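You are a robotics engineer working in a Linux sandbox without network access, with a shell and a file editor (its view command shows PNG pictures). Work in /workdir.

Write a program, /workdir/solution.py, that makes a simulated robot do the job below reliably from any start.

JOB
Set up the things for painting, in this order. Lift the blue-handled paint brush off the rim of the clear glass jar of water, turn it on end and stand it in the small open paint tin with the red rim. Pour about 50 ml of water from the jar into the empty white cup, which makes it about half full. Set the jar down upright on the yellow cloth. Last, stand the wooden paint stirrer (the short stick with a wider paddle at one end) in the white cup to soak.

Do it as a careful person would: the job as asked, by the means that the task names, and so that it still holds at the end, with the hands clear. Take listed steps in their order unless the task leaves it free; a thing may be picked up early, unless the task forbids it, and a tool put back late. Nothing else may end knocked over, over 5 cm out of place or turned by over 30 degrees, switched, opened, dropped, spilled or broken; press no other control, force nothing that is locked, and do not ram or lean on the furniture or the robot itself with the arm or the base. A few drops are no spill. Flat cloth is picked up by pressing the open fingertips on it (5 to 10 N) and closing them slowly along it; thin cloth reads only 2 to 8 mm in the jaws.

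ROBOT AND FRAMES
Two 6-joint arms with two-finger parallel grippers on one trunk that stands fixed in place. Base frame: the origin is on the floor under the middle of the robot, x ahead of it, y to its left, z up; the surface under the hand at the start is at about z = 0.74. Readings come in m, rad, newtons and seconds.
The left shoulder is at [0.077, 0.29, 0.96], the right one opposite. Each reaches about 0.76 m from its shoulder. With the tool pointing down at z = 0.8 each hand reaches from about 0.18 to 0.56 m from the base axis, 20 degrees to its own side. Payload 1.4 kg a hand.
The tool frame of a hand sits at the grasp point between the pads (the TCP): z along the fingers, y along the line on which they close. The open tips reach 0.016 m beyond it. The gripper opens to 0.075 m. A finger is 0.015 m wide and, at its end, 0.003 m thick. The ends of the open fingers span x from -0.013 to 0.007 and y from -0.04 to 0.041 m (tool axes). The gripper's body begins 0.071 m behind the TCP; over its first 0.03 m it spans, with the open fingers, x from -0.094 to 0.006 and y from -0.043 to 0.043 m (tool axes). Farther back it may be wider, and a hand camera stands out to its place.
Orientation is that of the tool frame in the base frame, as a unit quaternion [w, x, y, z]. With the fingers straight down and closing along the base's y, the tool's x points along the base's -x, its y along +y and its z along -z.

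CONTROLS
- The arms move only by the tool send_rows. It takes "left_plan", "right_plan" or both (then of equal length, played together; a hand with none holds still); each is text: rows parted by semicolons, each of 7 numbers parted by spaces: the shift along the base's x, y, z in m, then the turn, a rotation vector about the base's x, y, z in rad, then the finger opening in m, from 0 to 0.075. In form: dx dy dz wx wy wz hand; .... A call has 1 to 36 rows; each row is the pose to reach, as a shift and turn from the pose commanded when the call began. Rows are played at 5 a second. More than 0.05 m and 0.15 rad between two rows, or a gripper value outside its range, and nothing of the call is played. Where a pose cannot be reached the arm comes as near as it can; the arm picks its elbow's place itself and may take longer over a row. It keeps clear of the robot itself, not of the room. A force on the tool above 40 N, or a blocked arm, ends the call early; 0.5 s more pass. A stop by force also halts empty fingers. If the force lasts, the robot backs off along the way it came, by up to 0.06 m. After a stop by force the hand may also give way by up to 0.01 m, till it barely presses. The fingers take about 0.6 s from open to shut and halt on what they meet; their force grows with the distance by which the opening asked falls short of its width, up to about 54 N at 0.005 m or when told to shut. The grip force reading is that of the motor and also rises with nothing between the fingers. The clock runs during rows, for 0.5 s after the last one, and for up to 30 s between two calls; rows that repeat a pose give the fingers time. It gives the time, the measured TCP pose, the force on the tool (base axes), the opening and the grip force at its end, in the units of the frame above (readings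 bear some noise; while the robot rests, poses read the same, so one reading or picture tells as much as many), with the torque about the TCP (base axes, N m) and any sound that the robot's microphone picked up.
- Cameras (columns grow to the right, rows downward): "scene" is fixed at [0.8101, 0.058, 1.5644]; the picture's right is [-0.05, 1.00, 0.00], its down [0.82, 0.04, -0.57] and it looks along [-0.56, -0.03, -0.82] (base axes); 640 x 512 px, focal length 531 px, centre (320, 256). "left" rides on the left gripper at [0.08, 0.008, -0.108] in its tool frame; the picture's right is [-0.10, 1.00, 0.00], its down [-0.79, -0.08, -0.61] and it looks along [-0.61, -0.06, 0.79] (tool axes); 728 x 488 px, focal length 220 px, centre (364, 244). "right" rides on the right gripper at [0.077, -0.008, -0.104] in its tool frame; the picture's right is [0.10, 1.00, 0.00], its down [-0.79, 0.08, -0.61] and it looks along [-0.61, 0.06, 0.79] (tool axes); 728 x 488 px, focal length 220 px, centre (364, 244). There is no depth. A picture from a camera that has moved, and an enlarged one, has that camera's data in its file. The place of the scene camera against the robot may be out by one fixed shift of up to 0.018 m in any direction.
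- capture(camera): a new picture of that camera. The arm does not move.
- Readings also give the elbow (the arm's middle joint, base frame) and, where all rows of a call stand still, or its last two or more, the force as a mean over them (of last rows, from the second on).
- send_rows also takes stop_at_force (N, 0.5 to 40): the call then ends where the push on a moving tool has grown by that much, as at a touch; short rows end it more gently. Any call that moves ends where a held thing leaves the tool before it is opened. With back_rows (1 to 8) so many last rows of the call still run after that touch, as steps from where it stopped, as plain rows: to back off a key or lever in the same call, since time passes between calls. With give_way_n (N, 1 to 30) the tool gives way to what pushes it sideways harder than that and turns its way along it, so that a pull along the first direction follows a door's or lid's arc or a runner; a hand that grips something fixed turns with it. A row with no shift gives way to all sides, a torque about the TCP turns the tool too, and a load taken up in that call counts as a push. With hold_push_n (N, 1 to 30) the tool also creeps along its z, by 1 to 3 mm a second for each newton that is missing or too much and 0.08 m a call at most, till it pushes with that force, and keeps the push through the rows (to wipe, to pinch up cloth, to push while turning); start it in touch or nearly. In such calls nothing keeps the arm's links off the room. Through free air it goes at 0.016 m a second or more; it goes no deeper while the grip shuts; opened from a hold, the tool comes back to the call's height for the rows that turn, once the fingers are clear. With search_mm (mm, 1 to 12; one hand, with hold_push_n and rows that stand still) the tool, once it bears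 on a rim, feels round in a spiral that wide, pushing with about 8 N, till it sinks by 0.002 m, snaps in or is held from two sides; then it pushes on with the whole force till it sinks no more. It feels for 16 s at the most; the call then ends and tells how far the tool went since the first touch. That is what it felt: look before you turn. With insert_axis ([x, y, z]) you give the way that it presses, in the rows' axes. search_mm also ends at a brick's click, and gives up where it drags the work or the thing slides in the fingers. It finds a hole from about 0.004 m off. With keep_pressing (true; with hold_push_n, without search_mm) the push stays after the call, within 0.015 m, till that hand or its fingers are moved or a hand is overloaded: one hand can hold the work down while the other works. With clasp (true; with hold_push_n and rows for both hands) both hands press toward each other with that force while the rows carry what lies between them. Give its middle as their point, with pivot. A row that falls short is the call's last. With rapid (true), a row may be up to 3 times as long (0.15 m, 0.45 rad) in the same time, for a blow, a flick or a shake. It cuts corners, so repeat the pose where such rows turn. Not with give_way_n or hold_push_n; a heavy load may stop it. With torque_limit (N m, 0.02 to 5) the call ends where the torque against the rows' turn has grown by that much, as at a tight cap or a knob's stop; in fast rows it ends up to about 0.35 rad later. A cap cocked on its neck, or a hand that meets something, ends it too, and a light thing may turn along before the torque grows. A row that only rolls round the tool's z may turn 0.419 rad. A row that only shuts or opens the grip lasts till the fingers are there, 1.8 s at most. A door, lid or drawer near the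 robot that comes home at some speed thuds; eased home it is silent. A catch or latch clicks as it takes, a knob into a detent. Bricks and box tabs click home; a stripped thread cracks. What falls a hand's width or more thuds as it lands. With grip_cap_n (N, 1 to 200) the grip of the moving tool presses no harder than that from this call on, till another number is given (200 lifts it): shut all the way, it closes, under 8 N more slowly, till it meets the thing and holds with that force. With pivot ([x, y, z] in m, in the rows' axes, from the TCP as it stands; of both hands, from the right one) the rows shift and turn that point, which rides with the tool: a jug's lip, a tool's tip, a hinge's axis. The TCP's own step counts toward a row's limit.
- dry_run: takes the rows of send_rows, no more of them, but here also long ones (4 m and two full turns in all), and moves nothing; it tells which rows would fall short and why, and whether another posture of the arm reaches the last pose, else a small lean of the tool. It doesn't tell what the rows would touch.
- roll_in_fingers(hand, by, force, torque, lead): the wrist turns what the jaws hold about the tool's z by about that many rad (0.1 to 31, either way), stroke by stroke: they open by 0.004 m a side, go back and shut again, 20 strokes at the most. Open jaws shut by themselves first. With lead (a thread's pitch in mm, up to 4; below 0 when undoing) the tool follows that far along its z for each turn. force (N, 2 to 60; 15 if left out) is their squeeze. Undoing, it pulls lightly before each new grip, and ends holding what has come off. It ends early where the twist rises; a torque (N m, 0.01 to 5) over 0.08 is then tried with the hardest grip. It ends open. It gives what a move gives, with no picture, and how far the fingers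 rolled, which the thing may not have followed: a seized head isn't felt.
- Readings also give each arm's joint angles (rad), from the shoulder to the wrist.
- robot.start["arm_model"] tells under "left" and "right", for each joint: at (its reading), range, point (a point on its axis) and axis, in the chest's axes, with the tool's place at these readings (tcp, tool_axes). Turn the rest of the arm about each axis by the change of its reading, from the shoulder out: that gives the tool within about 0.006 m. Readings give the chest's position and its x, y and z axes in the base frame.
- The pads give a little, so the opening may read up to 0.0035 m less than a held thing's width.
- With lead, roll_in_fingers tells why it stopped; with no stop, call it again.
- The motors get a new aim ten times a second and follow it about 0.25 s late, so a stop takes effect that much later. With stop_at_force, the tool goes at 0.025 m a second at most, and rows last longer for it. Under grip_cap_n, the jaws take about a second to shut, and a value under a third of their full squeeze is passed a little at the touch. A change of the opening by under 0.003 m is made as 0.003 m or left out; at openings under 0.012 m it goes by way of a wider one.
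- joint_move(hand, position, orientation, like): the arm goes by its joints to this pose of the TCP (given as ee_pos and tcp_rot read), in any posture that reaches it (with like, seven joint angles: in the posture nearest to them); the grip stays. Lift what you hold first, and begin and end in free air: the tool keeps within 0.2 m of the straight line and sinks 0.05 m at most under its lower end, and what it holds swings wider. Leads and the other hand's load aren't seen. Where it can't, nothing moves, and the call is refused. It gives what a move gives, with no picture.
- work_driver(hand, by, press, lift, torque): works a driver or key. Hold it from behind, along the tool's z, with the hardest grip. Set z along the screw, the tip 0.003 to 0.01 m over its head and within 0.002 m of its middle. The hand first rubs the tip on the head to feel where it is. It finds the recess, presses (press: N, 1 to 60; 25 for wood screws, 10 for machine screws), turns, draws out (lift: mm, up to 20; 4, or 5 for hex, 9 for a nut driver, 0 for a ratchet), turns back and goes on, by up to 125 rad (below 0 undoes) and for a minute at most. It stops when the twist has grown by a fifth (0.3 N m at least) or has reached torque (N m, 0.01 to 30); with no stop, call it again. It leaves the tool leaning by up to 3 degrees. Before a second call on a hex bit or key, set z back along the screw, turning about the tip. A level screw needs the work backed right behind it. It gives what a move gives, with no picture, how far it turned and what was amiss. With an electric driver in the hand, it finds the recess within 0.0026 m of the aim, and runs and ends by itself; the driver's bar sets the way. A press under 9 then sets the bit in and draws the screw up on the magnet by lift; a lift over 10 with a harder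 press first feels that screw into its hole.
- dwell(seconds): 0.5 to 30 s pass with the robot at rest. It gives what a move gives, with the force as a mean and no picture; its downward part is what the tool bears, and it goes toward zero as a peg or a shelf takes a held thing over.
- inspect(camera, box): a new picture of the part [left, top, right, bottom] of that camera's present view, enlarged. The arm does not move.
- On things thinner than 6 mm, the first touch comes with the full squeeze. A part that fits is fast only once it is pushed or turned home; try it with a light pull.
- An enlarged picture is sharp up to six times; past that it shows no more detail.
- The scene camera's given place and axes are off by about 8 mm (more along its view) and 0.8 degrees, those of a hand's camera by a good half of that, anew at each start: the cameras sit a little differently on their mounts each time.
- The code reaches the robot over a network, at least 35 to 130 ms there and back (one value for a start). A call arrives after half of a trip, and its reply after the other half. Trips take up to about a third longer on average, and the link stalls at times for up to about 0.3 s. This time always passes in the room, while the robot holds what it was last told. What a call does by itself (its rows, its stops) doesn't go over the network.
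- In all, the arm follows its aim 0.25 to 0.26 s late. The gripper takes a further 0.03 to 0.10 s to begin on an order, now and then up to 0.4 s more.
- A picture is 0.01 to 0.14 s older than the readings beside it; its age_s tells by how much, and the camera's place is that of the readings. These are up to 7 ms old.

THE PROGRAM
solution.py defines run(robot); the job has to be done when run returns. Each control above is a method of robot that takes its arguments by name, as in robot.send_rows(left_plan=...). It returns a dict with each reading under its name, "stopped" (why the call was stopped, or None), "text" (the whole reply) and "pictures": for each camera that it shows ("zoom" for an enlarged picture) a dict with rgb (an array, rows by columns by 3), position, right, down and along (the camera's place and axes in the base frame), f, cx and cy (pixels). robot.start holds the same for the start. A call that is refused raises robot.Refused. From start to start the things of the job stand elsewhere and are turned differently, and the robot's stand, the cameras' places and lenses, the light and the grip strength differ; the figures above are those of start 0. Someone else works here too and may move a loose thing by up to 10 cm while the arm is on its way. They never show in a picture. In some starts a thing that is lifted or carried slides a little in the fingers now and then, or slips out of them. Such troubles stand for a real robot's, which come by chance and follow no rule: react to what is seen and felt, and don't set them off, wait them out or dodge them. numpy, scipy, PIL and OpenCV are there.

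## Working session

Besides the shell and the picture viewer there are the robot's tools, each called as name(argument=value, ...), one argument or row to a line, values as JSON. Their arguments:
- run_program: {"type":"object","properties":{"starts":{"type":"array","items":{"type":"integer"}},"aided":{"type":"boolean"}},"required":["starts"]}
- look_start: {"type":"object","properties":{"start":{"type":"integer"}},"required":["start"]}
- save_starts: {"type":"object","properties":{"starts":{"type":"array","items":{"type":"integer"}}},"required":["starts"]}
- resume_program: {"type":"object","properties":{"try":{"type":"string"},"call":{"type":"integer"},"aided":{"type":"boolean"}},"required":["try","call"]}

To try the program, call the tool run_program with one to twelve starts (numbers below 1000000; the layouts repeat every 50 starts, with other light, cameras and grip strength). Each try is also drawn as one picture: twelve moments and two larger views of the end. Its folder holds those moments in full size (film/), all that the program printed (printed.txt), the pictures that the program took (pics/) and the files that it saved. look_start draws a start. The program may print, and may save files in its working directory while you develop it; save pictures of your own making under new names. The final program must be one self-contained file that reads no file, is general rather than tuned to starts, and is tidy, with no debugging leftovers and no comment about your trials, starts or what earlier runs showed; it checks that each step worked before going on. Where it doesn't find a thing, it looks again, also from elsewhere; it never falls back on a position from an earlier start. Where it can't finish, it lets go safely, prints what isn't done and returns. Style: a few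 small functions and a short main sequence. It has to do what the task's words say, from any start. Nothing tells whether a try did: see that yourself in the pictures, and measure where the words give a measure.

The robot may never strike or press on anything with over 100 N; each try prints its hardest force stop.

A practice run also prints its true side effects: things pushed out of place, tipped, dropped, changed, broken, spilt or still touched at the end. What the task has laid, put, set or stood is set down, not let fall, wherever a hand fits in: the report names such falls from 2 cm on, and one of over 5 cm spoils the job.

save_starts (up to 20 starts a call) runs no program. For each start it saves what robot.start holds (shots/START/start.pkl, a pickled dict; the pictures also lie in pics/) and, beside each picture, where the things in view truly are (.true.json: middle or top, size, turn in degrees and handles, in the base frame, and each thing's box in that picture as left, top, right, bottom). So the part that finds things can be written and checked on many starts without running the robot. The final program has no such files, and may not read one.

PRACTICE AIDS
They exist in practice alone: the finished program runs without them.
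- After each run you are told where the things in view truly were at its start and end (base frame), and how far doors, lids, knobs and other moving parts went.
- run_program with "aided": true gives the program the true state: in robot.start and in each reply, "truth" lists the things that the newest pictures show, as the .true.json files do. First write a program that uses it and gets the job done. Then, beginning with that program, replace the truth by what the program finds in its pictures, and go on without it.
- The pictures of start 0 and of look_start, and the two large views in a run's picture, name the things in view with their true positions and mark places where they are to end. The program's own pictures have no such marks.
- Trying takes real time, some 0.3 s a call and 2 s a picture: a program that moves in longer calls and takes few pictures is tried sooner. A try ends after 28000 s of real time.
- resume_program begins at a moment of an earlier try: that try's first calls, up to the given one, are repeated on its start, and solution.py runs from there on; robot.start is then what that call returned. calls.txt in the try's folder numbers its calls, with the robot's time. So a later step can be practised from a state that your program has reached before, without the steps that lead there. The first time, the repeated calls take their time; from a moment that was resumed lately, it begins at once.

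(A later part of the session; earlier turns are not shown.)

run_program(
  starts=[66,69,70,71,72,73,74],
  aided=true,
)

```text
start 66: the program ran to its end; ended at 345 s after 290 calls; force stops 0; side effects: none; picture: runs/027_start66/film.png
truly, at the start (base frame, m): paint brush middle [0.406, 0.121, 0.83], turned -90.0 degrees; paint pot middle [0.371, 0.197, 0.763], turned 94.0 degrees; water jar middle [0.405, 0.12, 0.782], turned -90.0 degrees; mixing cup middle [0.424, 0.011, 0.77], turned 96.0 degrees; yellow duster middle [0.623, 0.156, 0.74], its own corners [[0.523, 0.26, 0.741], [0.517, 0.062, 0.741], [0.716, 0.056, 0.742], [0.722, 0.253, 0.741]], 100% lying open; paint stirrer middle [0.344, -0.084, 0.744], turned 68.0 degrees; stray screw middle [0.482, -0.057, 0.742], turned -106.0 degrees; model skip middle [0.53, 0.005, 0.763], turned 0.0 degrees; spare wheel middle [0.52, -0.245, 0.751], turned -90.0 degrees; spare floor panel middle [0.545, 0.45, 0.744], turned -90.0 degrees; model timber middle [0.585, -0.138, 0.747], turned -85.0 degrees; model timber middle [0.61, -0.075, 0.747], turned -104.0 degrees; model timber middle [0.6, -0.16, 0.747], turned -86.0 degrees
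truly, at the end (base frame, m): paint brush middle [0.393, 0.168, 0.823], turned 134.0 degrees; paint pot middle [0.376, 0.185, 0.763], turned 101.0 degrees; water jar middle [0.569, 0.153, 0.783], turned -135.0 degrees; mixing cup middle [0.422, 0.009, 0.77], turned 98.0 degrees; yellow duster middle [0.623, 0.156, 0.74], its own corners [[0.523, 0.26, 0.741], [0.517, 0.062, 0.741], [0.716, 0.056, 0.742], [0.722, 0.253, 0.741]], 100% lying open; paint stirrer middle [0.437, 0.0, 0.797], turned 150.0 degrees; near cab door middle [0.225, -0.545, 0.899], turned to 0.0 degrees (shut 0.0, open 80.0); far cab door middle [0.399, -0.545, 0.899], turned to 0.0 degrees (shut 0.0, open 80.0); model truck middle [0.312, -0.757, 0.885], turned -90.0 degrees; spare wheel middle [0.52, -0.245, 0.751], turned -90.0 degrees; green battery middle [0.53, -0.35, 0.75], turned -86.0 degrees
truly, parts that move: far cab door turns from 0 (shut) to 80 (open) degrees: 0 at the start, 0 to 0 on the way, 0 at the end; near cab door turns from 0 (shut) to 80 (open) degrees: 0 at the start, 0 to 0 on the way, 0 at the end; truck front wheels turns from 0 (shut) to 360 (open) degrees: -0 at the start, -0 to -0 on the way, -0 at the end
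cup 52.09116838625133 jar 134.12598907644548 52.911353599919224

start 69: the program ran to its end; ended at 349 s after 279 calls; force stops 0; side effects: none; picture: runs/027_start69/film.png
truly, at the start (base frame, m): paint brush middle [0.406, 0.121, 0.83], turned -90.0 degrees; paint pot middle [0.299, 0.277, 0.763], turned 123.0 degrees; water jar middle [0.405, 0.12, 0.782], turned -90.0 degrees; mixing cup middle [0.423, 0.019, 0.77], turned -108.0 degrees; yellow duster middle [0.623, 0.156, 0.74], its own corners [[0.523, 0.26, 0.741], [0.517, 0.062, 0.741], [0.716, 0.056, 0.742], [0.722, 0.253, 0.741]], 100% lying open; paint stirrer middle [0.303, -0.163, 0.744], turned -127.0 degrees; model skip middle [0.53, 0.005, 0.763], turned 0.0 degrees; spare wheel middle [0.52, -0.245, 0.751], turned -90.0 degrees; spare floor panel middle [0.545, 0.45, 0.744], turned -90.0 degrees; model timber middle [0.585, -0.138, 0.747], turned -85.0 degrees; model timber middle [0.61, -0.075, 0.747], turned -104.0 degrees; model timber middle [0.6, -0.16, 0.747], turned -86.0 degrees
truly, at the end (base frame, m): paint brush middle [0.308, 0.305, 0.822], turned -105.0 degrees; paint pot middle [0.302, 0.28, 0.763], turned 125.0 degrees; water jar middle [0.611, 0.127, 0.783], turned -59.0 degrees; mixing cup middle [0.425, 0.02, 0.77], turned -107.0 degrees; yellow duster middle [0.623, 0.156, 0.74], its own corners [[0.523, 0.26, 0.741], [0.517, 0.062, 0.741], [0.716, 0.056, 0.742], [0.722, 0.253, 0.741]], 100% lying open; paint stirrer middle [0.424, 0.037, 0.797], turned -84.0 degrees; near cab door middle [0.225, -0.545, 0.899], turned to 0.0 degrees (shut 0.0, open 80.0); far cab door middle [0.399, -0.545, 0.899], turned to 0.0 degrees (shut 0.0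, open 80.0); model truck middle [0.312, -0.757, 0.885], turned -90.0 degrees; truck front wheels middle [0.312, -0.565, 0.783], turned to -0.0 degrees (shut 0.0, open 360.0); spare wheel middle [0.52, -0.245, 0.751], turned -90.0 degrees; green battery middle [0.53, -0.35, 0.75], turned -86.0 degrees; stray screw middle [0.491, -0.181, 0.742], turned 20.0 degrees
truly, parts that move: near cab door turns from 0 (shut) to 80 (open) degrees: 0 at the start, 0 to 0 on the way, 0 at the end; far cab door turns from 0 (shut) to 80 (open) degrees: 0 at the start, 0 to 0 on the way, 0 at the end; truck front wheels turns from 0 (shut) to 360 (open) degrees: -0 at the start, -0 to -0 on the way, -0 at the end
cup 51.254335397068374 jar 133.96457933253942 56.05320758169479

start 70: the program ran to its end; ended at 317 s after 267 calls; force stops 0; side effects: none; picture: runs/027_start70/film.png
truly, at the start (base frame, m): paint brush middle [0.356, 0.021, 0.83], turned -90.0 degrees; paint pot middle [0.322, 0.175, 0.763], turned -33.0 degrees; water jar middle [0.355, 0.02, 0.782], turned -90.0 degrees; mixing cup middle [0.374, -0.061, 0.77], turned 81.0 degrees; yellow duster middle [0.573, 0.056, 0.74], its own corners [[0.473, 0.16, 0.741], [0.467, -0.038, 0.741], [0.666, -0.044, 0.742], [0.672, 0.153, 0.741]], 100% lying open; paint stirrer middle [0.214, -0.222, 0.744], turned 151.0 degrees; model skip middle [0.48, -0.095, 0.763], turned 0.0 degrees; model timber middle [0.535, -0.238, 0.747], turned -85.0 degrees; model timber middle [0.56, -0.175, 0.747], turned -104.0 degrees; spare wheel middle [0.47, -0.345, 0.751], turned -90.0 degrees; spare floor panel middle [0.495, 0.35, 0.744], turned -90.0 degrees; model timber middle [0.55, -0.26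, 0.747], turned -86.0 degrees; cup of nuts middle [0.605, -0.085, 0.77], turned -90.0 degrees; model pallet middle [0.575, -0.355, 0.745], turned -99.0 degrees
truly, at the end (base frame, m): paint brush middle [0.48, 0.071, 0.746], turned 69.0 degrees; paint pot middle [0.321, 0.171, 0.763], turned -30.0 degrees; water jar middle [0.354, 0.015, 0.782], turned -81.0 degrees; mixing cup middle [0.374, -0.061, 0.77], turned 81.0 degrees; yellow duster middle [0.566, 0.059, 0.741], its own corners [[0.462, 0.158, 0.741], [0.464, -0.038, 0.741], [0.662, -0.038, 0.742], [0.661, 0.159, 0.741]], 100% lying open; paint stirrer middle [0.214, -0.222, 0.744], turned 151.0 degrees; stray screw middle [0.43, 0.255, 0.742], turned -35.0 degrees; stray screw middle [0.414, 0.443, 0.742], turned -111.0 degrees; far cab door middle [0.349, -0.645, 0.899], turned to 0.0 degrees (shut 0.0, open 80.0); spare wheel middle [0.47, -0.345, 0.751], turned -90.0 degrees; spare floor panel middle [0.495, 0.35, 0.744], turned -90.0 degrees; green battery middle [0.48, -0.45, 0.75], turned -86.0 degrees; model timber middle [0.535, -0.238, 0.747], turned -85.0 degrees
truly, parts that move: far cab door turns from 0 (shut) to 80 (open) degrees: 0 at the start, 0 to 0 on the way, 0 at the end; near cab door turns from 0 (shut) to 80 (open) degrees: 0 at the start, 0 to 0 on the way, 0 at the end
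the brush has not stayed in the tin; trying again
the brush is not where it was; trying again
the brush is not where it was; trying again
the brush had to be laid where it is easier to take; trying again
the brush had to be laid where it is easier to take; trying again
stopping: no hand can get at the brush not done: stand the brush in the tin not done: pour 50 ml of water into the cup not done: set the jar on the cloth not done: stand the stirrer in the cup

start 71: the program ran to its end; ended at 338 s after 272 calls; force stops 0; side effects: none; picture: runs/027_start71/film.png
truly, at the start (base frame, m): paint brush middle [0.356, 0.071, 0.83], turned -90.0 degrees; paint pot middle [0.322, 0.309, 0.763], turned 75.0 degrees; water jar middle [0.355, 0.07, 0.782], turned -90.0 degrees; mixing cup middle [0.369, -0.07, 0.77], turned -44.0 degrees; yellow duster middle [0.573, 0.106, 0.74], its own corners [[0.473, 0.21, 0.741], [0.467, 0.012, 0.741], [0.666, 0.006, 0.742], [0.672, 0.203, 0.741]], 100% lying open; paint stirrer middle [0.271, -0.242, 0.744], turned 111.0 degrees; stray screw middle [0.432, -0.107, 0.742], turned -106.0 degrees; model skip middle [0.48, -0.045, 0.763], turned 0.0 degrees; stray screw middle [0.441, -0.231, 0.742], turned 20.0 degrees; model timber middle [0.535, -0.188, 0.747], turned -85.0 degrees; spare wheel middle [0.47, -0.295, 0.751], turned -90.0 degrees; model timber middle [0.56, -0.125, 0.747], turned -104.0 degrees; spare floor panel middle [0.495, 0.4, 0.744], turned -90.0 degrees; model timber middle [0.55, -0.21, 0.747], turned -86.0 degrees; cup of nuts middle [0.605, -0.035, 0.77], turned -90.0 degrees
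truly, at the end (base frame, m): paint brush middle [0.333, 0.334, 0.823], turned -109.0 degrees; paint pot middle [0.326, 0.313, 0.763], turned 74.0 degrees; water jar middle [0.569, 0.108, 0.783], turned -136.0 degrees; mixing cup middle [0.369, -0.07, 0.77], turned -45.0 degrees; yellow duster middle [0.573, 0.106, 0.74], its own corners [[0.473, 0.21, 0.741], [0.467, 0.012, 0.741], [0.666, 0.006, 0.742], [0.672, 0.203, 0.741]], 100% lying open; paint stirrer middle [0.37, -0.052, 0.797], turned -93.0 degrees; far cab door middle [0.349, -0.595, 0.899], turned to 0.0 degrees (shut 0.0, open 80.0); spare wheel middle [0.47, -0.295, 0.751], turned -90.0 degrees; stray screw middle [0.441, -0.231, 0.742], turned 20.0 degrees; model truck middle [0.262, -0.807, 0.885], turned -90.0 degrees; green battery middle [0.48, -0.4, 0.75], turned -86.0 degrees; spare floor panel middle [0.495, 0.4, 0.744], turned -90.0 degrees; stray screw middle [0.432, -0.107, 0.742], turned -106.0 degrees
truly, parts that move: far cab door turns from 0 (shut) to 80 (open) degrees: 0 at the start, 0 to 0 on the way, 0 at the end; near cab door turns from 0 (shut) to 80 (open) degrees: 0 at the start, 0 to 0 on the way, 0 at the end
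cup 53.35493069640818 jar 133.28108658084278 55.51164299825561

start 72: the program ran to its end; ended at 334 s after 296 calls; force stops 0; side effects: none; picture: runs/027_start72/film.png
truly, at the start (base frame, m): paint brush middle [0.406, 0.071, 0.83], turned -90.0 degrees; paint pot middle [0.447, 0.215, 0.763], turned -28.0 degrees; water jar middle [0.405, 0.07, 0.782], turned -90.0 degrees; mixing cup middle [0.389, -0.175, 0.77], turned -75.0 degrees; yellow duster middle [0.623, 0.106, 0.74], its own corners [[0.523, 0.21, 0.741], [0.517, 0.012, 0.741], [0.716, 0.006, 0.742], [0.722, 0.203, 0.741]], 100% lying open; paint stirrer middle [0.282, -0.214, 0.744], turned -131.0 degrees; model skip middle [0.53, -0.045, 0.763], turned 0.0 degrees; spare wheel middle [0.52, -0.295, 0.751], turned -90.0 degrees; spare floor panel middle [0.545, 0.4, 0.744], turned -90.0 degrees; model timber middle [0.585, -0.188, 0.747], turned -85.0 degrees; loading ramp middle [0.52, 0.627, 0.746], turned -90.0 degrees; model timber middle [0.6, -0.21, 0.747], turned -86.0 degrees; model timber middle [0.61, -0.125, 0.747], turned -104.0 degrees; green battery middle [0.53, -0.4, 0.75], turned -86.0 degrees; cup of nuts middle [0.655, -0.035, 0.77], turned -90.0 degrees; model pallet middle [0.625, -0.305, 0.745], turned -99.0 degrees
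truly, at the end (base frame, m): paint brush middle [0.456, 0.241, 0.823], turned -105.0 degrees; paint pot middle [0.45, 0.218, 0.763], turned -27.0 degrees; water jar middle [0.604, 0.094, 0.783], turned -135.0 degrees; mixing cup middle [0.389, -0.175, 0.77], turned -75.0 degrees; yellow duster middle [0.623, 0.106, 0.74], its own corners [[0.523, 0.21, 0.741], [0.517, 0.012, 0.741], [0.716, 0.006, 0.742], [0.722, 0.203, 0.741]], 100% lying open; paint stirrer middle [0.404, -0.184, 0.798], turned 146.0 degrees; near cab door middle [0.225, -0.595, 0.899], turned to 0.0 degrees (shut 0.0, open 80.0); far cab door middle [0.399, -0.595, 0.899], turned to 0.0 degrees (shut 0.0, open 80.0); model truck middle [0.312, -0.807, 0.885], turned -90.0 degrees; stray screw middle [0.491, -0.231, 0.742], turned 20.0 degrees; spare wheel middle [0.52, -0.295, 0.751], turned -90.0 degrees; green battery middle [0.53, -0.4, 0.75], turned -86.0 degrees; spare floor panel middle [0.545, 0.4, 0.744], turned -90.0 degrees
truly, parts that move: far cab door turns from 0 (shut) to 80 (open) degrees: 0 at the start, 0 to 0 on the way, 0 at the end; near cab door turns from 0 (shut) to 80 (open) degrees: 0 at the start, 0 to 0 on the way, 0 at the end
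cup 50.00756806006061 jar 134.16210044447064 47.67950116862927
the stirrer is not where it was; trying again

start 73: the program ran to its end; ended at 324 s after 286 calls; force stops 0; side effects: none; picture: runs/027_start73/film.png
truly, at the start (base frame, m): paint brush middle [0.456, 0.121, 0.83], turned -90.0 degrees; paint pot middle [0.494, 0.252, 0.763], turned 75.0 degrees; water jar middle [0.455, 0.12, 0.782], turned -90.0 degrees; mixing cup middle [0.439, 0.025, 0.77], turned 152.0 degrees; yellow duster middle [0.673, 0.156, 0.74], its own corners [[0.573, 0.26, 0.741], [0.567, 0.062, 0.741], [0.766, 0.056, 0.742], [0.772, 0.253, 0.741]], 100% lying open; paint stirrer middle [0.347, -0.139, 0.744], turned -138.0 degrees; model skip middle [0.58, 0.005, 0.763], turned 0.0 degrees; spare wheel middle [0.57, -0.245, 0.751], turned -90.0 degrees
truly, at the end (base frame, m): paint brush middle [0.517, 0.27, 0.823], turned -135.0 degrees; paint pot middle [0.501, 0.254, 0.763], turned 74.0 degrees; water jar middle [0.665, 0.153, 0.783], turned -29.0 degrees; mixing cup middle [0.439, 0.025, 0.77], turned 152.0 degrees; yellow duster middle [0.673, 0.156, 0.74], its own corners [[0.573, 0.26, 0.741], [0.567, 0.062, 0.741], [0.766, 0.056, 0.742], [0.772, 0.253, 0.741]], 100% lying open; paint stirrer middle [0.439, 0.042, 0.797], turned -88.0 degrees; near cab door middle [0.275, -0.545, 0.899], turned to 0.0 degrees (shut 0.0, open 80.0); far cab door middle [0.449, -0.545, 0.899], turned to 0.0 degrees (shut 0.0, open 80.0); model truck middle [0.362, -0.757, 0.885], turned -90.0 degrees; truck front wheels middle [0.362, -0.565, 0.783], turned to -0.0 degrees (shut 0.0, open 360.0)
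truly, parts that move: near cab door turns from 0 (shut) to 80 (open) degrees: 0 at the start, 0 to 0 on the way, 0 at the end; far cab door turns from 0 (shut) to 80 (open) degrees: 0 at the start, 0 to 0 on the way, 0 at the end; truck front wheels turns from 0 (shut) to 360 (open) degrees: -0 at the start, -0 to -0 on the way, -0 at the end; charger start button slides from 0 (shut) to 2 (open) mm: -0 at the start, -0 to -0 on the way, -0 at the end
cup 52.51128591213854 jar 133.7508207314853 54.876133938474766

start 74: the program ran to its end; ended at 391 s after 307 calls; force stops 0; side effects: none; picture: runs/027_start74/film.png
truly, at the start (base frame, m): paint brush middle [0.356, 0.071, 0.83], turned -90.0 degrees; paint pot middle [0.295, 0.233, 0.763], turned -26.0 degrees; water jar middle [0.355, 0.07, 0.782], turned -90.0 degrees; mixing cup middle [0.316, -0.078, 0.77], turned 3.0 degrees; yellow duster middle [0.573, 0.106, 0.74], its own corners [[0.473, 0.21, 0.741], [0.467, 0.012, 0.741], [0.666, 0.006, 0.742], [0.672, 0.203, 0.741]], 100% lying open; paint stirrer middle [0.268, -0.145, 0.744], turned -7.0 degrees; stray screw middle [0.432, -0.107, 0.742], turned -106.0 degrees; model skip middle [0.48, -0.045, 0.763], turned 0.0 degrees; spare wheel middle [0.47, -0.295, 0.751], turned -90.0 degrees; model timber middle [0.535, -0.188, 0.747], turned -85.0 degrees; model timber middle [0.56, -0.125, 0.747], turned -104.0 degrees; model timber middle [0.55, -0.21, 0.747], turned -86.0 degrees; spare floor panel middle [0.495, 0.4, 0.744], turned -90.0 degrees; cup of nuts middle [0.605, -0.035, 0.77], turned -90.0 degrees; green battery middle [0.48, -0.4, 0.75], turned -86.0 degrees
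truly, at the end (base frame, m): paint brush middle [0.305, 0.209, 0.823], turned 120.0 degrees; paint pot middle [0.295, 0.228, 0.763], turned -27.0 degrees; water jar middle [0.554, 0.091, 0.783], turned -174.0 degrees; mixing cup middle [0.316, -0.078, 0.77], turned 3.0 degrees; yellow duster middle [0.573, 0.106, 0.74], its own corners [[0.473, 0.21, 0.741], [0.467, 0.012, 0.741], [0.666, 0.006, 0.742], [0.672, 0.203, 0.741]], 100% lying open; paint stirrer middle [0.306, -0.064, 0.797], turned -54.0 degrees; far cab door middle [0.349, -0.595, 0.899], turned to 0.0 degrees (shut 0.0, open 80.0); spare wheel middle [0.47, -0.295, 0.751], turned -90.0 degrees; green battery middle [0.48, -0.4, 0.75], turned -86.0 degrees; model truck middle [0.262, -0.807, 0.885], turned -90.0 degrees; spare floor panel middle [0.495, 0.4, 0.744], turned -90.0 degrees; stray screw middle [0.432, -0.107, 0.742], turned -106.0 degrees; model timber middle [0.535, -0.188, 0.747], turned -85.0 degrees
truly, parts that move: truck front wheels turns from 0 (shut) to 360 (open) degrees: -0 at the start, -0 to -0 on the way, -0 at the end; far cab door turns from 0 (shut) to 80 (open) degrees: 0 at the start, 0 to 0 on the way, 0 at the end; near cab door turns from 0 (shut) to 80 (open) degrees: 0 at the start, 0 to 0 on the way, 0 at the end
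cup 54.628945213762684 jar 133.84572087825347 56.16988875082738
the stirrer had to be laid where it is easier to take; trying again
```

```bash
cd /workdir/runs; awk '/holding brush/{f=1} f{print}' 027_start70/log.txt | cut -c1-150 | grep -v "each cloth\|CHECKP\|persist\|fit tin\|grip #" | awk '!/fit brush/ || $5+0>0.5 || NR<14' | head -60
```

```text
148 pick_up #106 None (28s)
158 travel #108 ('left', ([ 6.9, 10.2, 130.9, 50.3, 63.3, -74.3])) (13s)
158 fit brush v79 0.75/0.9 (s70/7 l98/2) d [0.8 -3.2 0.5] 0 tilt 6 err [-2.7 2.5 0.5] 84 0.812
158 fit brush v79 0.75/0.9 (s70/7 l93/2) d [0.1 -3.2 -1.3] 0 tilt 6 err [-3.5 2.5 -1.4] 84 0.812
158 fit brush v79 0.80/1.0 (s77/8 l95/2) d [-0.6 4.8 -5.2] 4 tilt 10 err [-4.2 4.5 -6. ] 84 0.812
162 reach #115 (np.True_, 'left', ([1.4, 0.3, 0. ]), 'w8.3', ([0.9, 0.2, -0.5])) (5s)
162 fit brush v83 0.75/0.9 (s71/7 l93/2) d [-1.1 -0.4 0.3] 0 tilt 5 err [-2.8 1.8 1. ] 84 0.803
162 fit brush v83 0.76/0.9 (s71/7 l98/2) d [0.3 -0.6 -2.9] 0 tilt 5 err [-1.5 1.6 -2.3] 84 0.803
162 fit brush v83 0.74/1.0 (s69/8 l93/2) d [-0.5 6.6 -3.6] 4 tilt 9 err [-2.3 3.4 -3.6] 84 0.803
166 reach #120 (np.True_, 'left', ([0.7, 0.7, -0.5]), 'w8.3', ([-1. , -1.2, 1.3])) (2s)
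173 touch_down #126 (True, ([320.2, 158. , 745.1]), ([-1. , 1.8, 3.8])) (19s)
184 fit brush v89 0.49/2.0 (s68/10 l2/10) d [-9.4 -1. 11.1] 8 tilt 52 err [17.5 30.1 29.2] 23 0.738
184 PRINT the brush has not stayed in the tin; trying again
184 fit brush v100 0.56/1.6 (s83/6 l1/10) d [1.5 -0.9 0. ] 0 tilt 90 err [-37. 32.9 -29. ] 23 0.738
184 fit brush v100 0.51/1.5 (s81/5 l-0/10) d [13.9 -47.6 0. ] 2 tilt 90 err [-21.2 -12.6 -29. ] 23 0.738
184 fit brush v100 0.58/1.7 (s86/7 l1/10) d [-10. 5.8 -15.1] 2 tilt 89 err [-48.5 38.2 -42.2] 23 0.738
184 fit brush v102 0.54/2.2 (s90/6 l1/10 r14/6) d [-8.4 0.5 0. ] 4 tilt 90 err [-17.5 -26.8 -29. ] 23 0.738
184 fit brush v102 0.59/2.3 (s86/7 l14/10 r16/6) d [11.3 15.8 24.8] 16 tilt 103 err [-15.5 -16.9 -22.4] 23 0.738
184 fit brush v105 0.57/2.4 (s82/8 l15/10 r20/6) d [12.4 -2. 18.8] 12 tilt 100 err [-6.3 8. 0.2] 23 0.738
184 best_stick_grasp #151 ((0.009), 'right', ([57.4, 45.2, 95.5, 21.8, -8.9, -55.1])) (0s)
201 travel #152 ('right', ([55.6, 31.5, 99.5, 31.9, -10.2, -56.9])) (8s)
201 fit brush v108 0.52/1.8 (s92/6 l0/7 r15/4) d [14.3 -22.2 4.2] 17 tilt 76 err [-12.7 16.5 -5.3] 23 0.738
201 PRINT the brush is not where it was; trying again
201 fit brush v114 0.51/1.8 (s92/6 l1/8 r18/4) d [17.3 -21.8 6.2] 14 tilt 77 err [-12.1 15.8 -5.2] 23 0.738
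201 fit brush v120 0.54/1.6 (s78/5 l11/9 r49/2) d [16.3 -26.8 0. ] 7 tilt 90 err [ 1.4 -38.9 -5. ] 23 0.738
201 fit brush v120 0.78/1.8 (s93/5 l58/10 r74/3) d [-21.4 4. -42.5] 25 tilt 68 err [-5.1 -39.4 -17.8] 23 0.738
201 fit brush v123 0.53/2.0 (s69/8 l13/10 r56/2) d [-11.2 -27.6 -0. ] 7 tilt 90 err [-9.3 11.1 -5. ] 23 0.738
201 fit brush v123 0.56/2.1 (s83/8 l9/10 r43/4) d [22.9 -10. 36.3] 18 tilt 106 err [2.5 2.5 9.1] 23 0.738
201 fit brush v126 0.66/1.3 (s92/5 l6/6 r47/1) d [25.7 -12.5 24.7] 3 tilt 87 err [-10.6 20.4 -0.3] 23 0.738
201 best_stick_grasp #173 ((0.014), 'right', ([55.6, 45.6, 88.3, 30.7, -7.2, -57.5])) (0s)
215 travel #174 ('right', ([53.8, 33.4, 90.6, 40.4, -7.7, -59.5])) (5s)
215 fit brush v129 0.51/1.9 (s68/6 l6/10 r61/4) d [ 7.7 -53.6 2.7] 7 tilt 87 err [ 6.6 -30.3 2.4] 23 0.738
215 fit brush v129 0.54/2.3 (s79/8 l15/10 r43/6) d [12.7 -1.1 17.9] 12 tilt 97 err [-2.7 7.6 5. ] 23 0.738
215 PRINT the brush is not where it was; trying again
215 fit brush v135 0.51/1.9 (s69/6 l6/10 r61/4) d [ 7.9 -53.1 2.7] 7 tilt 87 err [ 6.6 -29.9 2.3] 23 0.738
215 fit brush v135 0.53/2.4 (s80/8 l15/10 r37/6) d [12.1 -1. 18.1] 14 tilt 99 err [-4.9 7.6 2.4] 23 0.738
215 fit brush v141 0.53/2.1 (s81/8 l11/7 r33/6) d [10.4 -3.1 19.2] 11 tilt 100 err [-5.7 7.8 0.9] 23 0.738
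215 fit brush v144 0.71/2.2 (s80/8 l47/10 r75/4) d [18.9 -8.6 34.4] 24 tilt 111 err [-4.9 5. 0.5] 23 0.738
215 fit brush v147 0.63/2.0 (s69/6 l32/9 r71/5) d [-9.7 -13.2 -35.4] 20 tilt 71 err [-5.3 -31.4 -14.5] 23 0.738
215 best_stick_grasp #195 ((-0.046), 'right', ([57.9, 50.9, 81.2, 36.7, 1.3, -35. ])) (0s)
229 travel #196 ('right', ([60.2, 27.3, 107.5, 20.4, 5.3, -32.5])) (5s)
229 fit brush v150 0.78/2.5 (s83/8 l96/7 r71/10) d [5.6 0.1 -0.3] 4 tilt 111 err [-4.7 4.9 0.5] 23 0.738
233 reach #202 (np.True_, 'right', ([0.4, 1.9, 0.3]), 'w34.2', ([-2.3, -3.2, -0.2])) (6s)
233 fit brush v153 0.76/2.3 (s83/8 l94/6 r68/10) d [1.1 0. -0.1] 0 tilt 111 err [-4.2 4.9 0.5] 23 0.738
238 reach #208 (np.True_, 'right', ([-0.3, 1.3, -0.5]), 'w34.2', ([-1.6, -2.9, 1.6])) (7s)
242 pick_up #210 None (38s)
260 travel #213 ('right', ([52.4, 71.8, 37.3, 60.5, 16.8, -44.1])) (28s)
260 fit brush v156 0.84/1.3 (s80/8 l72/3 r95/3) d [1.6 -0.1 -1.3] 0 tilt 90 err [-3.4 6.8 -1.5] 5 0.779
260 fit brush v156 0.84/1.3 (s80/8 l72/3 r95/3) d [0.8 -1.1 -0.6] 0 tilt 90 err [-4.2 5.8 -0.9] 5 0.779
260 fit brush v156 0.87/1.3 (s84/8 l72/3 r99/3) d [0. -0.3 1.5] 2 tilt 92 err [-4.1 6.7 -1.1] 5 0.779
263 reach #217 (np.True_, 'right', ([0.4, 1.6, -0.1]), 'w9.2', ([-1.4, -2.6, 2.6])) (4s)
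265 touch_down #219 (True, ([431.3, 193.7, 751.9]), ([-4.7, -5.2, 4.1])) (3s)
267 touch_down #221 (True, ([432.8, 194.1, 752. ]), ([-4.5, -7. , 4.6])) (3s)
272 PRINT the brush had to be laid where it is easier to take; trying again
272 fit brush v162 0.86/2.5 (s87/10 l87/5 r84/10) d [-7.5 0.1 -0. ] 5 tilt 90 err [-4.8 6. 0.5] 14 0.736
272 fit brush v162 0.73/2.0 (s64/10 l87/3 r83/8) d [11.7 -49.1 0.3] 4 tilt 90 err [ 2.1 -44.3 0.8] 14 0.736
272 best_stick_grasp #230 ((0.006), 'right', ([38.9, 63.8, 59.4, 42.7, -23.8, -57.3])) (0s)
278 travel #231 ('right', ([44.7, 51.5, 67.2, 36.9, -17.4, -53.3])) (5s)
278 fit brush v165 0.85/3.0 (s85/10 l90/10 r83/10) d [-1.1 3.5 -0. ] 0 tilt 90 err [-6.1 9.4 0.5] 14 0.736
278 fit brush v165 0.69/2.7 (s63/10 l65/10 r78/7) d [ 5.4 -50.6 0.3] 1 tilt 90 err [ 1.7 -44.5 0.8] 14 0.736
```

View /workdir/runs/027_start70/film.png

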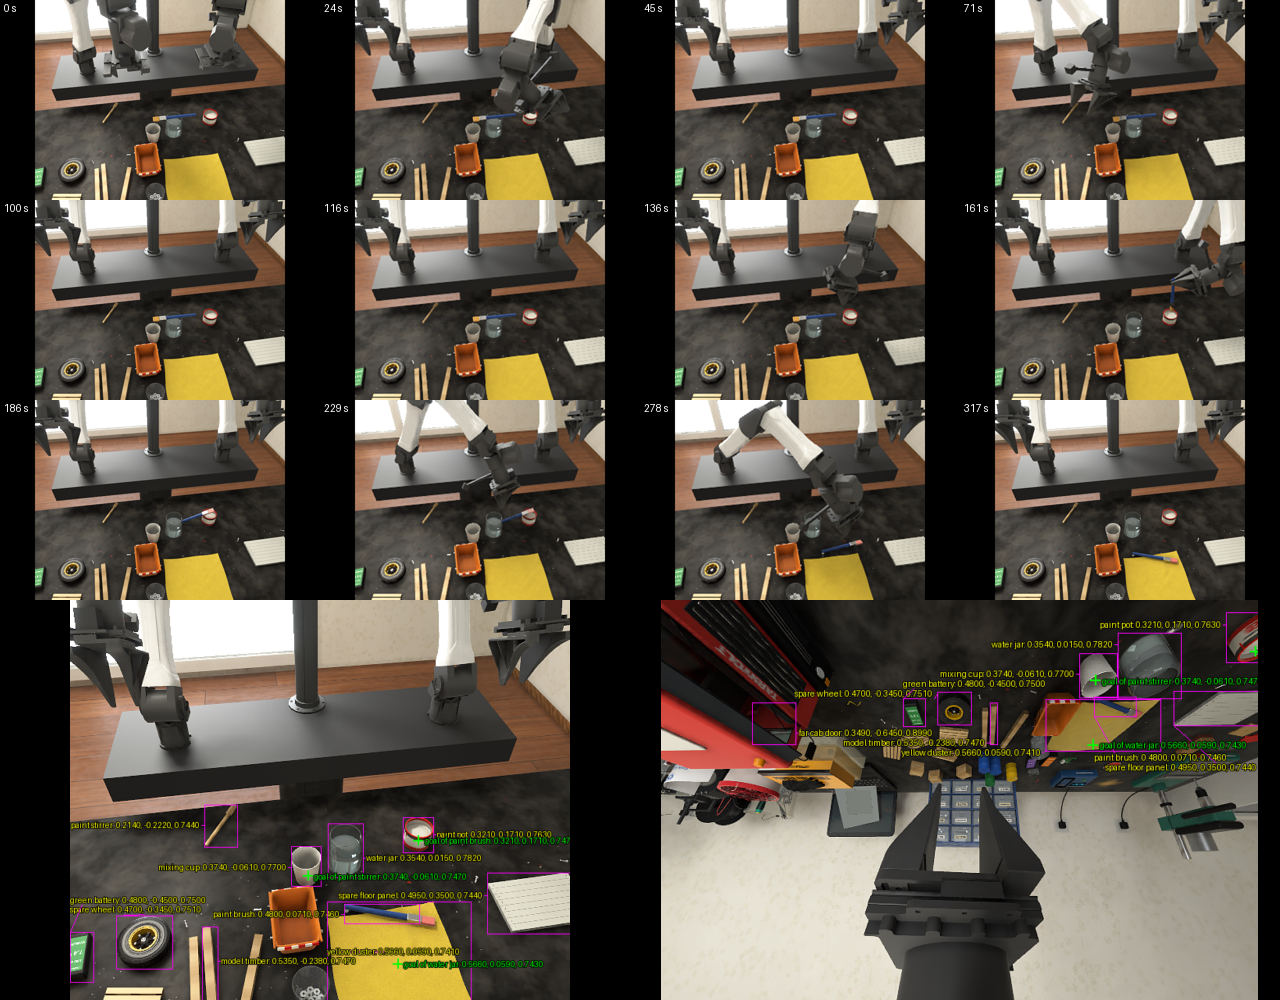

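```bash
cd /workdir/dev; wc -l parts/*; cat parts/80_sticks.py
```

```text
  103 parts/10_geometry.py
  180 parts/20_arm.py
  146 parts/30_views.py
  109 parts/40_rig.py
  145 parts/50_outline.py
  160 parts/60_bench.py
  160 parts/70_plan.py
  267 parts/80_sticks.py
  199 parts/85_jar.py
   58 parts/90_main.py
 1527 total
# ---------------------------------------------------------------- picking up and putting down

def opening_for(shape):
    return 0.034 if shape.colour else OPEN


def approach(grasp):
    """The poses through which a hand goes to a grasp and lifts off from it."""
    return np.stack([backed(grasp, 0.08), backed(grasp, 0.04), grasp, raised(grasp, 0.04)], -3)


def pick_up(bench, arm, shape, grasp):
    """Goes to a thing, looks at it again from close by, grips it and lifts it."""
    planned = bench.places[shape]
    grasp = inv(planned) @ grasp
    park(bench, bench.rig.other(arm))
    arm.opening = opening_for(shape)
    travel(bench, arm, backed(planned @ grasp, 0.08))
    for distance in (0.05, 0.004):
        tool = bench.confirm(shape) @ grasp
        on_bench = tool[2, 3] < BENCH + 0.02
        if not arm.reach(raised(backed(tool, distance - 0.004), 0.003 * on_bench), 0.4):
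            bench.blocked.append(tool)
            let_go(arm, opening_for(shape))
            raise Retry(f'something is in the way to the {shape.name}')
    if on_bench:
        arm.grip(0.02)
        arm.touch_down(0.012)
        arm.line(raised(arm.pose(), 0.002), 0.2)
    arm.grip(0)
    if not shape.least_width < arm.width < 2 * shape.radius + 0.005:
        let_go(arm, opening_for(shape))
        raise Retry(f'the fingers missed the {shape.name}')
    arm.held = shape, inv(arm.pose()) @ bench.places.pop(shape)
    arm.line(raised(arm.pose(), 0.04), 0.3)


def holder(bench, shape):
    return next((arm for arm in bench.rig.arms if arm.held and arm.held[0] is shape), None)


def check_grip(bench, arm):
    """Looks whether the held thing has slid or turned in the fingers, notes how it sits, and tells how sure that is."""
    (shape, grip), tool = arm.held, arm.pose()
    views, options = bench.close_views(shape, tool @ grip), []
    for shift, turn, doubt in ((0.002, 0, 0), (0.018, 0, 0.05), (0.012, 0.35, 0.17 if shape.colour else 0.07)):
        pose = refine(views, shape, tool @ grip, tool, np.array([shift, 0.001, shift, 0, turn, 0]))
        options.append((certainty(views, shape, pose)[0], doubt, pose))
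    score, _, pose = max(options, key=lambda option: option[0] - option[1])
    if score > 0.35:
        arm.held = shape, inv(tool) @ pose
    return score


def tool_for(arm, pose):
    """Where the tool must be to bring the held thing to a pose."""
    return pose @ inv(arm.held[1])


def release(bench, arm, floor, drift=(0, 0, 0)):
    """Lowers the held thing till a floor at about this height bears it, and lets go."""
    shape = arm.held[0]
    if not arm.touch_down(0.05, drift):
        raise Retry(f'there is nothing under the {shape.name}')
    if shape is BRUSH and arm.held_pose()[2, 3] > floor + 0.003:
        arm.touch_down(0.02, drift)
    bench.places[shape] = raised(arm.held_pose(), floor - arm.held_pose()[2, 3])
    let_go(arm, opening_for(shape))


def let_go(arm, opening):
    """Opens the fingers and draws them back."""
    if arm.held:
        arm.grip(min(arm.width + 0.008, opening))
    arm.held = None
    arm.grip(opening)
    arm.line(backed(arm.pose(), 0.07), 0.4)


def hover(bench, arm, rest):
    travel(bench, arm, tool_for(arm, raised(rest, 0.04)), 0.6)
    check_grip(bench, arm)


def set_down(bench, arm, rest):
    """Puts the held thing down from where it hovers."""
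    arm.reach(tool_for(arm, raised(rest, 0.008)), 0.3)
    release(bench, arm, rest[2, 3])


def best_rest(bench, arm, held, start, spots, against):
    """The merit and pose of the best of these spots for a thing so held, coming from the tool pose start."""
    shape, grip = held
    which, heading = grid(np.argsort(against)[:40], HEADINGS)
    rests = lying(shape, spots[which] + 0.006 * Z, heading) if shape.colour else frame(spots[which]) @ spin(2, heading)
    tools = raised(rests, 0.012 * bool(shape.colour)) @ inv(grip)
    values = np.minimum(merit(bench, arm, approach(tools), opening_for(shape), spare=[shape]).min(1),
                        bench.distance(apply(rests, shape.skin), [shape]).min(1))
    ranks = values + (values > 0) * (directness(arm, start, tools) - against[which] * (values > 0.009))
    return values[ranks.argmax()], rests[ranks.argmax()]


def put_aside(bench, arm):
    """Puts the held thing down on a free part of the bench near the hand."""
    spots = PLAN[::25, ::25][IN_REACH[::25, ::25] & (PLAN[::25, ::25, 0] > 0.3)]
    spots = spots[bench.distance(spots, []) > 0.06]
    against = 0.03 * np.linalg.norm((spots - arm.pose()[:3, 3])[:, :2], axis=1)
    value, rest = best_rest(bench, arm, arm.held, arm.pose(), spots, against)
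    if value <= 0:
        raise Trouble(f'there is no room to put the {arm.held[0].name} down')
    hover(bench, arm, rest)
    set_down(bench, arm, rest)


# ---------------------------------------------------------------- standing a stick in a vessel

# The top-heavy brush would tip out of the low tin, so it is stood nearly upright and brought right up to
# the rim; the stirrer leans across the cup. For each: the lean, and how far off centre it passes the rim.
STANCE = {TIN: (rad(5), 0.025), CUP: (rad(24), 0.017)}
VESSEL_FLOOR = 0.003


def stick_grasps(stick, place, backs, slants):
    """Grasps this far from the handle's end, slanting toward the foot, and what counts against each."""
    back, slant, roll, flip = grid(backs, rad(slants), rad([-20, -10, 0, 10, 20]), [0, np.pi])
    tools = (place @ slide(z=stick.length - back) @ spin(2, roll) @ spin(1, -np.pi / 2 - slant)
             @ spin(2, flip) @ slide(0.003, 0, -0.004))
    sunk = np.maximum(BENCH + 0.001 - apply(tools, hand_balls(0.008)[[0, 1, 10, 11], :3])[..., 2].min(-1), 0)
    against = np.where(sunk > 0, 0.008 * abs(slant) + 0.06 * roll ** 2, 0.004 * abs(slant - rad(30)) + 0.01 * abs(roll))
    return raised(tools, sunk), against + 0.1 * abs(back - 0.034)


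def rated_grasps(bench, stick, place, backs, slants):
    """Merit, cost, arm and tool pose of each grasp of a stick that is in reach, best first."""
    tools, against = stick_grasps(stick, place, backs, slants)
    options = []
    for arm in bench.rig.arms:
        values = merit(bench, arm, approach(tools), opening_for(stick), spare=[stick]).min(1)
        options += [(value, cost, arm, tool) for value, cost, tool in zip(values, against, tools) if value > 0]
    return sorted(options, key=lambda option: option[1] - option[0])


def stances(vessel, place, heading, twist):
    """A stick over a vessel, at its rim, down in it, leaning a little above the floor, and on the floor."""
    last, off = STANCE[vessel]
    lean = np.array([min(last, rad(15))] * 3 + [last] * 2)
    foot = np.array([vessel.length + 0.02, vessel.length, 0.018, 0.014, VESSEL_FLOOR])
    across = (foot - 0.5 * vessel.length) * np.tan(lean)
    across[3:] = off - (vessel.length - VESSEL_FLOOR) * np.tan(last)
    heading, twist = np.asarray(heading)[..., None], np.asarray(twist)[..., None]
    return frame(place[:3, 3]) @ spin(2, heading) @ slide(across, 0, foot) @ spin(1, lean) @ spin(2, twist)


def best_stance(bench, arm, stick, grip, vessel):
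    """The merit and poses of the best way to stand a stick so gripped in the vessel."""
    heading, twist = grid(HEADINGS, [0, np.pi])
    poses = stances(vessel, bench.places[vessel], heading, twist)
    tools = poses @ inv(grip)
    tools = np.concatenate([tools, backed(tools[:, -1:], 0.07)], 1)
    value = merit(bench, arm, tools, opening_for(stick), spare=[stick]).min(1)
    if JAR in bench.places:
        tips = apply(poses[:, -1], [stick.length * Z])[:, 0]
        away = sum(np.linalg.norm((tips - place)[:, :2], axis=1) * weight
                   for place, weight in ((bench.places[JAR][:3, 3], 1), (arm.base()[:3, 3], 0.5)))
        value -= 0.05 * (away.max() - away) * (value > 0.008)
    return value.max(), poses[value.argmax()]


def best_stick_grasp(bench, stick, vessel):
    """The merit, arm and grasp with which a stick is best picked up and stood in the vessel."""
    place, best = bench.places[stick], (-1, 0, None, None)
    for value, cost, arm, tool in rated_grasps(bench, stick, place, [0.014, 0.024, 0.034, 0.046], [-10, 0, 10, 20, 30, 40]):
        if value - cost > best[0]:
            value = min(value, best_stance(bench, arm, stick, inv(tool) @ place, vessel)[0] + 0.003)
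            best = max(best, (value - cost, value, arm, tool), key=lambda option: option[0])
    return best[1:]


def best_shift(bench, stick):
    """An arm, a grasp and a handier resting place for a stick that cannot be taken as it lies."""
    place = bench.places[stick]
    middle = stick.middle(place)
    dx, dy, turn = grid(span(0.12, 0.04), span(0.12, 0.04), rad(span(90, 30)))
    middles = np.c_[dx + middle[0], dy + middle[1], np.full(len(dx), BENCH + 0.005)]
    rests = lying(stick, middles, turn + np.arctan2(-place[1, 2], -place[0, 2]))
    skins = apply(rests, stick.skin)
    free = (bench.distance(skins, [stick]).min(1) > 0.03) & (skins[..., 0].min(1) > 0.25)
    rests, ways_off = rests[free], np.hypot(dx, dy)[free]
    usual = rests[:, None] @ inv(place) @ stick_grasps(stick, place, [0.034], [15])[0][4:6]
    handy = np.max([merit(bench, arm, approach(usual), opening_for(stick), spare=[stick]).min(2).max(1)
                    for arm in bench.rig.arms], 0)
    best = (0, None, None, None)
    for value, cost, arm, tool in rated_grasps(bench, stick, place, np.arange(0.01, stick.length, 0.02), span(30, 15))[:12]:
        values = np.minimum(handy, merit(bench, arm, approach(rests @ inv(place) @ tool), opening_for(stick), spare=[stick]).min(1))
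        values = np.minimum(values, value + 0.005) - 0.02 * ways_off
        if len(values) and values.max() > best[0]:
            best = values.max(), arm, tool, rests[values.argmax()]
    if not best[1]:
        raise Trouble(f'no hand can get at the {stick.name}')
    return best[1:]


def shift(bench, stick):
    """Lays a stick down where it can be taken by its handle."""
    arm, grasp, rest = best_shift(bench, stick)
    pick_up(bench, arm, stick, grasp)
    hover(bench, arm, rest)
    set_down(bench, arm, rest)


def put_in(bench, arm, vessel):
    """Turns the held stick on end, lowers it into the vessel, leans it over and lets go."""
    stick, planned = arm.held[0], bench.places[vessel]
    value, poses = best_stance(bench, arm, *arm.held, vessel)
    if value <= 0:
        raise Awkward(f'the {stick.name} cannot be brought to the {vessel.name}')
    travel(bench, arm, tool_for(arm, raised(poses[0], 0.01)))
    poses = inv(planned) @ poses
    for pose in poses[:2]:
        check_grip(bench, arm)
        arm.reach(tool_for(arm, bench.confirm(vessel) @ pose), 0.3)
    down, leaning = bench.places[vessel] @ poses[2:4]
    arm.line(tool_for(arm, down), 0.25)
    arm.line(tool_for(arm, leaning), 0.2)
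    release(bench, arm, BENCH + VESSEL_FLOOR, drift=0.15 * unit(leaning[:3, 2] * (X + Y)))
    park(bench, arm)


def stands_in(bench, stick, vessel):
    """Whether the stick is seen to rise out of the vessel; if so, notes how it leans."""
    place = frame(bench.find(vessel)[:3, 3])
    views = bench.views(stick, place[:3, 3] + stick.length / 2 * Z, 0.1 + stick.length)
    heading, lean, off = grid(rad(np.arange(0, 360, 4)), rad(np.arange(0, 48, 2)), span(0.018, 0.006))
    poses = place @ spin(2, heading) @ slide(off, 0, 0.004) @ spin(1, lean)
    poses = poses[abs(off + vessel.length * np.tan(lean)) < vessel.radius]
    handle = HANDLE[stick]
    pose = poses[best_of(views, handle.edges, poses, 0.003)[0]]
    pose = refine(views, handle, pose, frame(stick.middle(pose)), np.array([0.006, 0.006, 0.004, 0.08, 0.08, 0]))
    stands = certainty(views, handle, pose)[0] >= handle.enough
    if stands:
        bench.places[stick] = pose
    return stands


def take_stick(bench, stick, vessel):
    """Picks a stick up so that it can be stood in the vessel, and tells with which arm."""
    bench.find(stick)
    value, arm, grasp = best_stick_grasp(bench, stick, vessel)
    if value < 0.008:
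        shift(bench, stick)
        raise Retry(f'the {stick.name} had to be laid where it is easier to take')
    pick_up(bench, arm, stick, grasp)
    return arm


def stand_in(bench, stick, vessel):
    """Stands a stick in a vessel, from wherever it is."""
    arm = holder(bench, stick)
    if not arm and stick not in bench.places and stands_in(bench, stick, vessel):
        return
    bench.find(vessel)
    put_in(bench, arm or take_stick(bench, stick, vessel), vessel)
    if not stands_in(bench, stick, vessel):
        del bench.places[stick]
        raise Retry(f'the {stick.name} has not stayed in the {vessel.name}')
```

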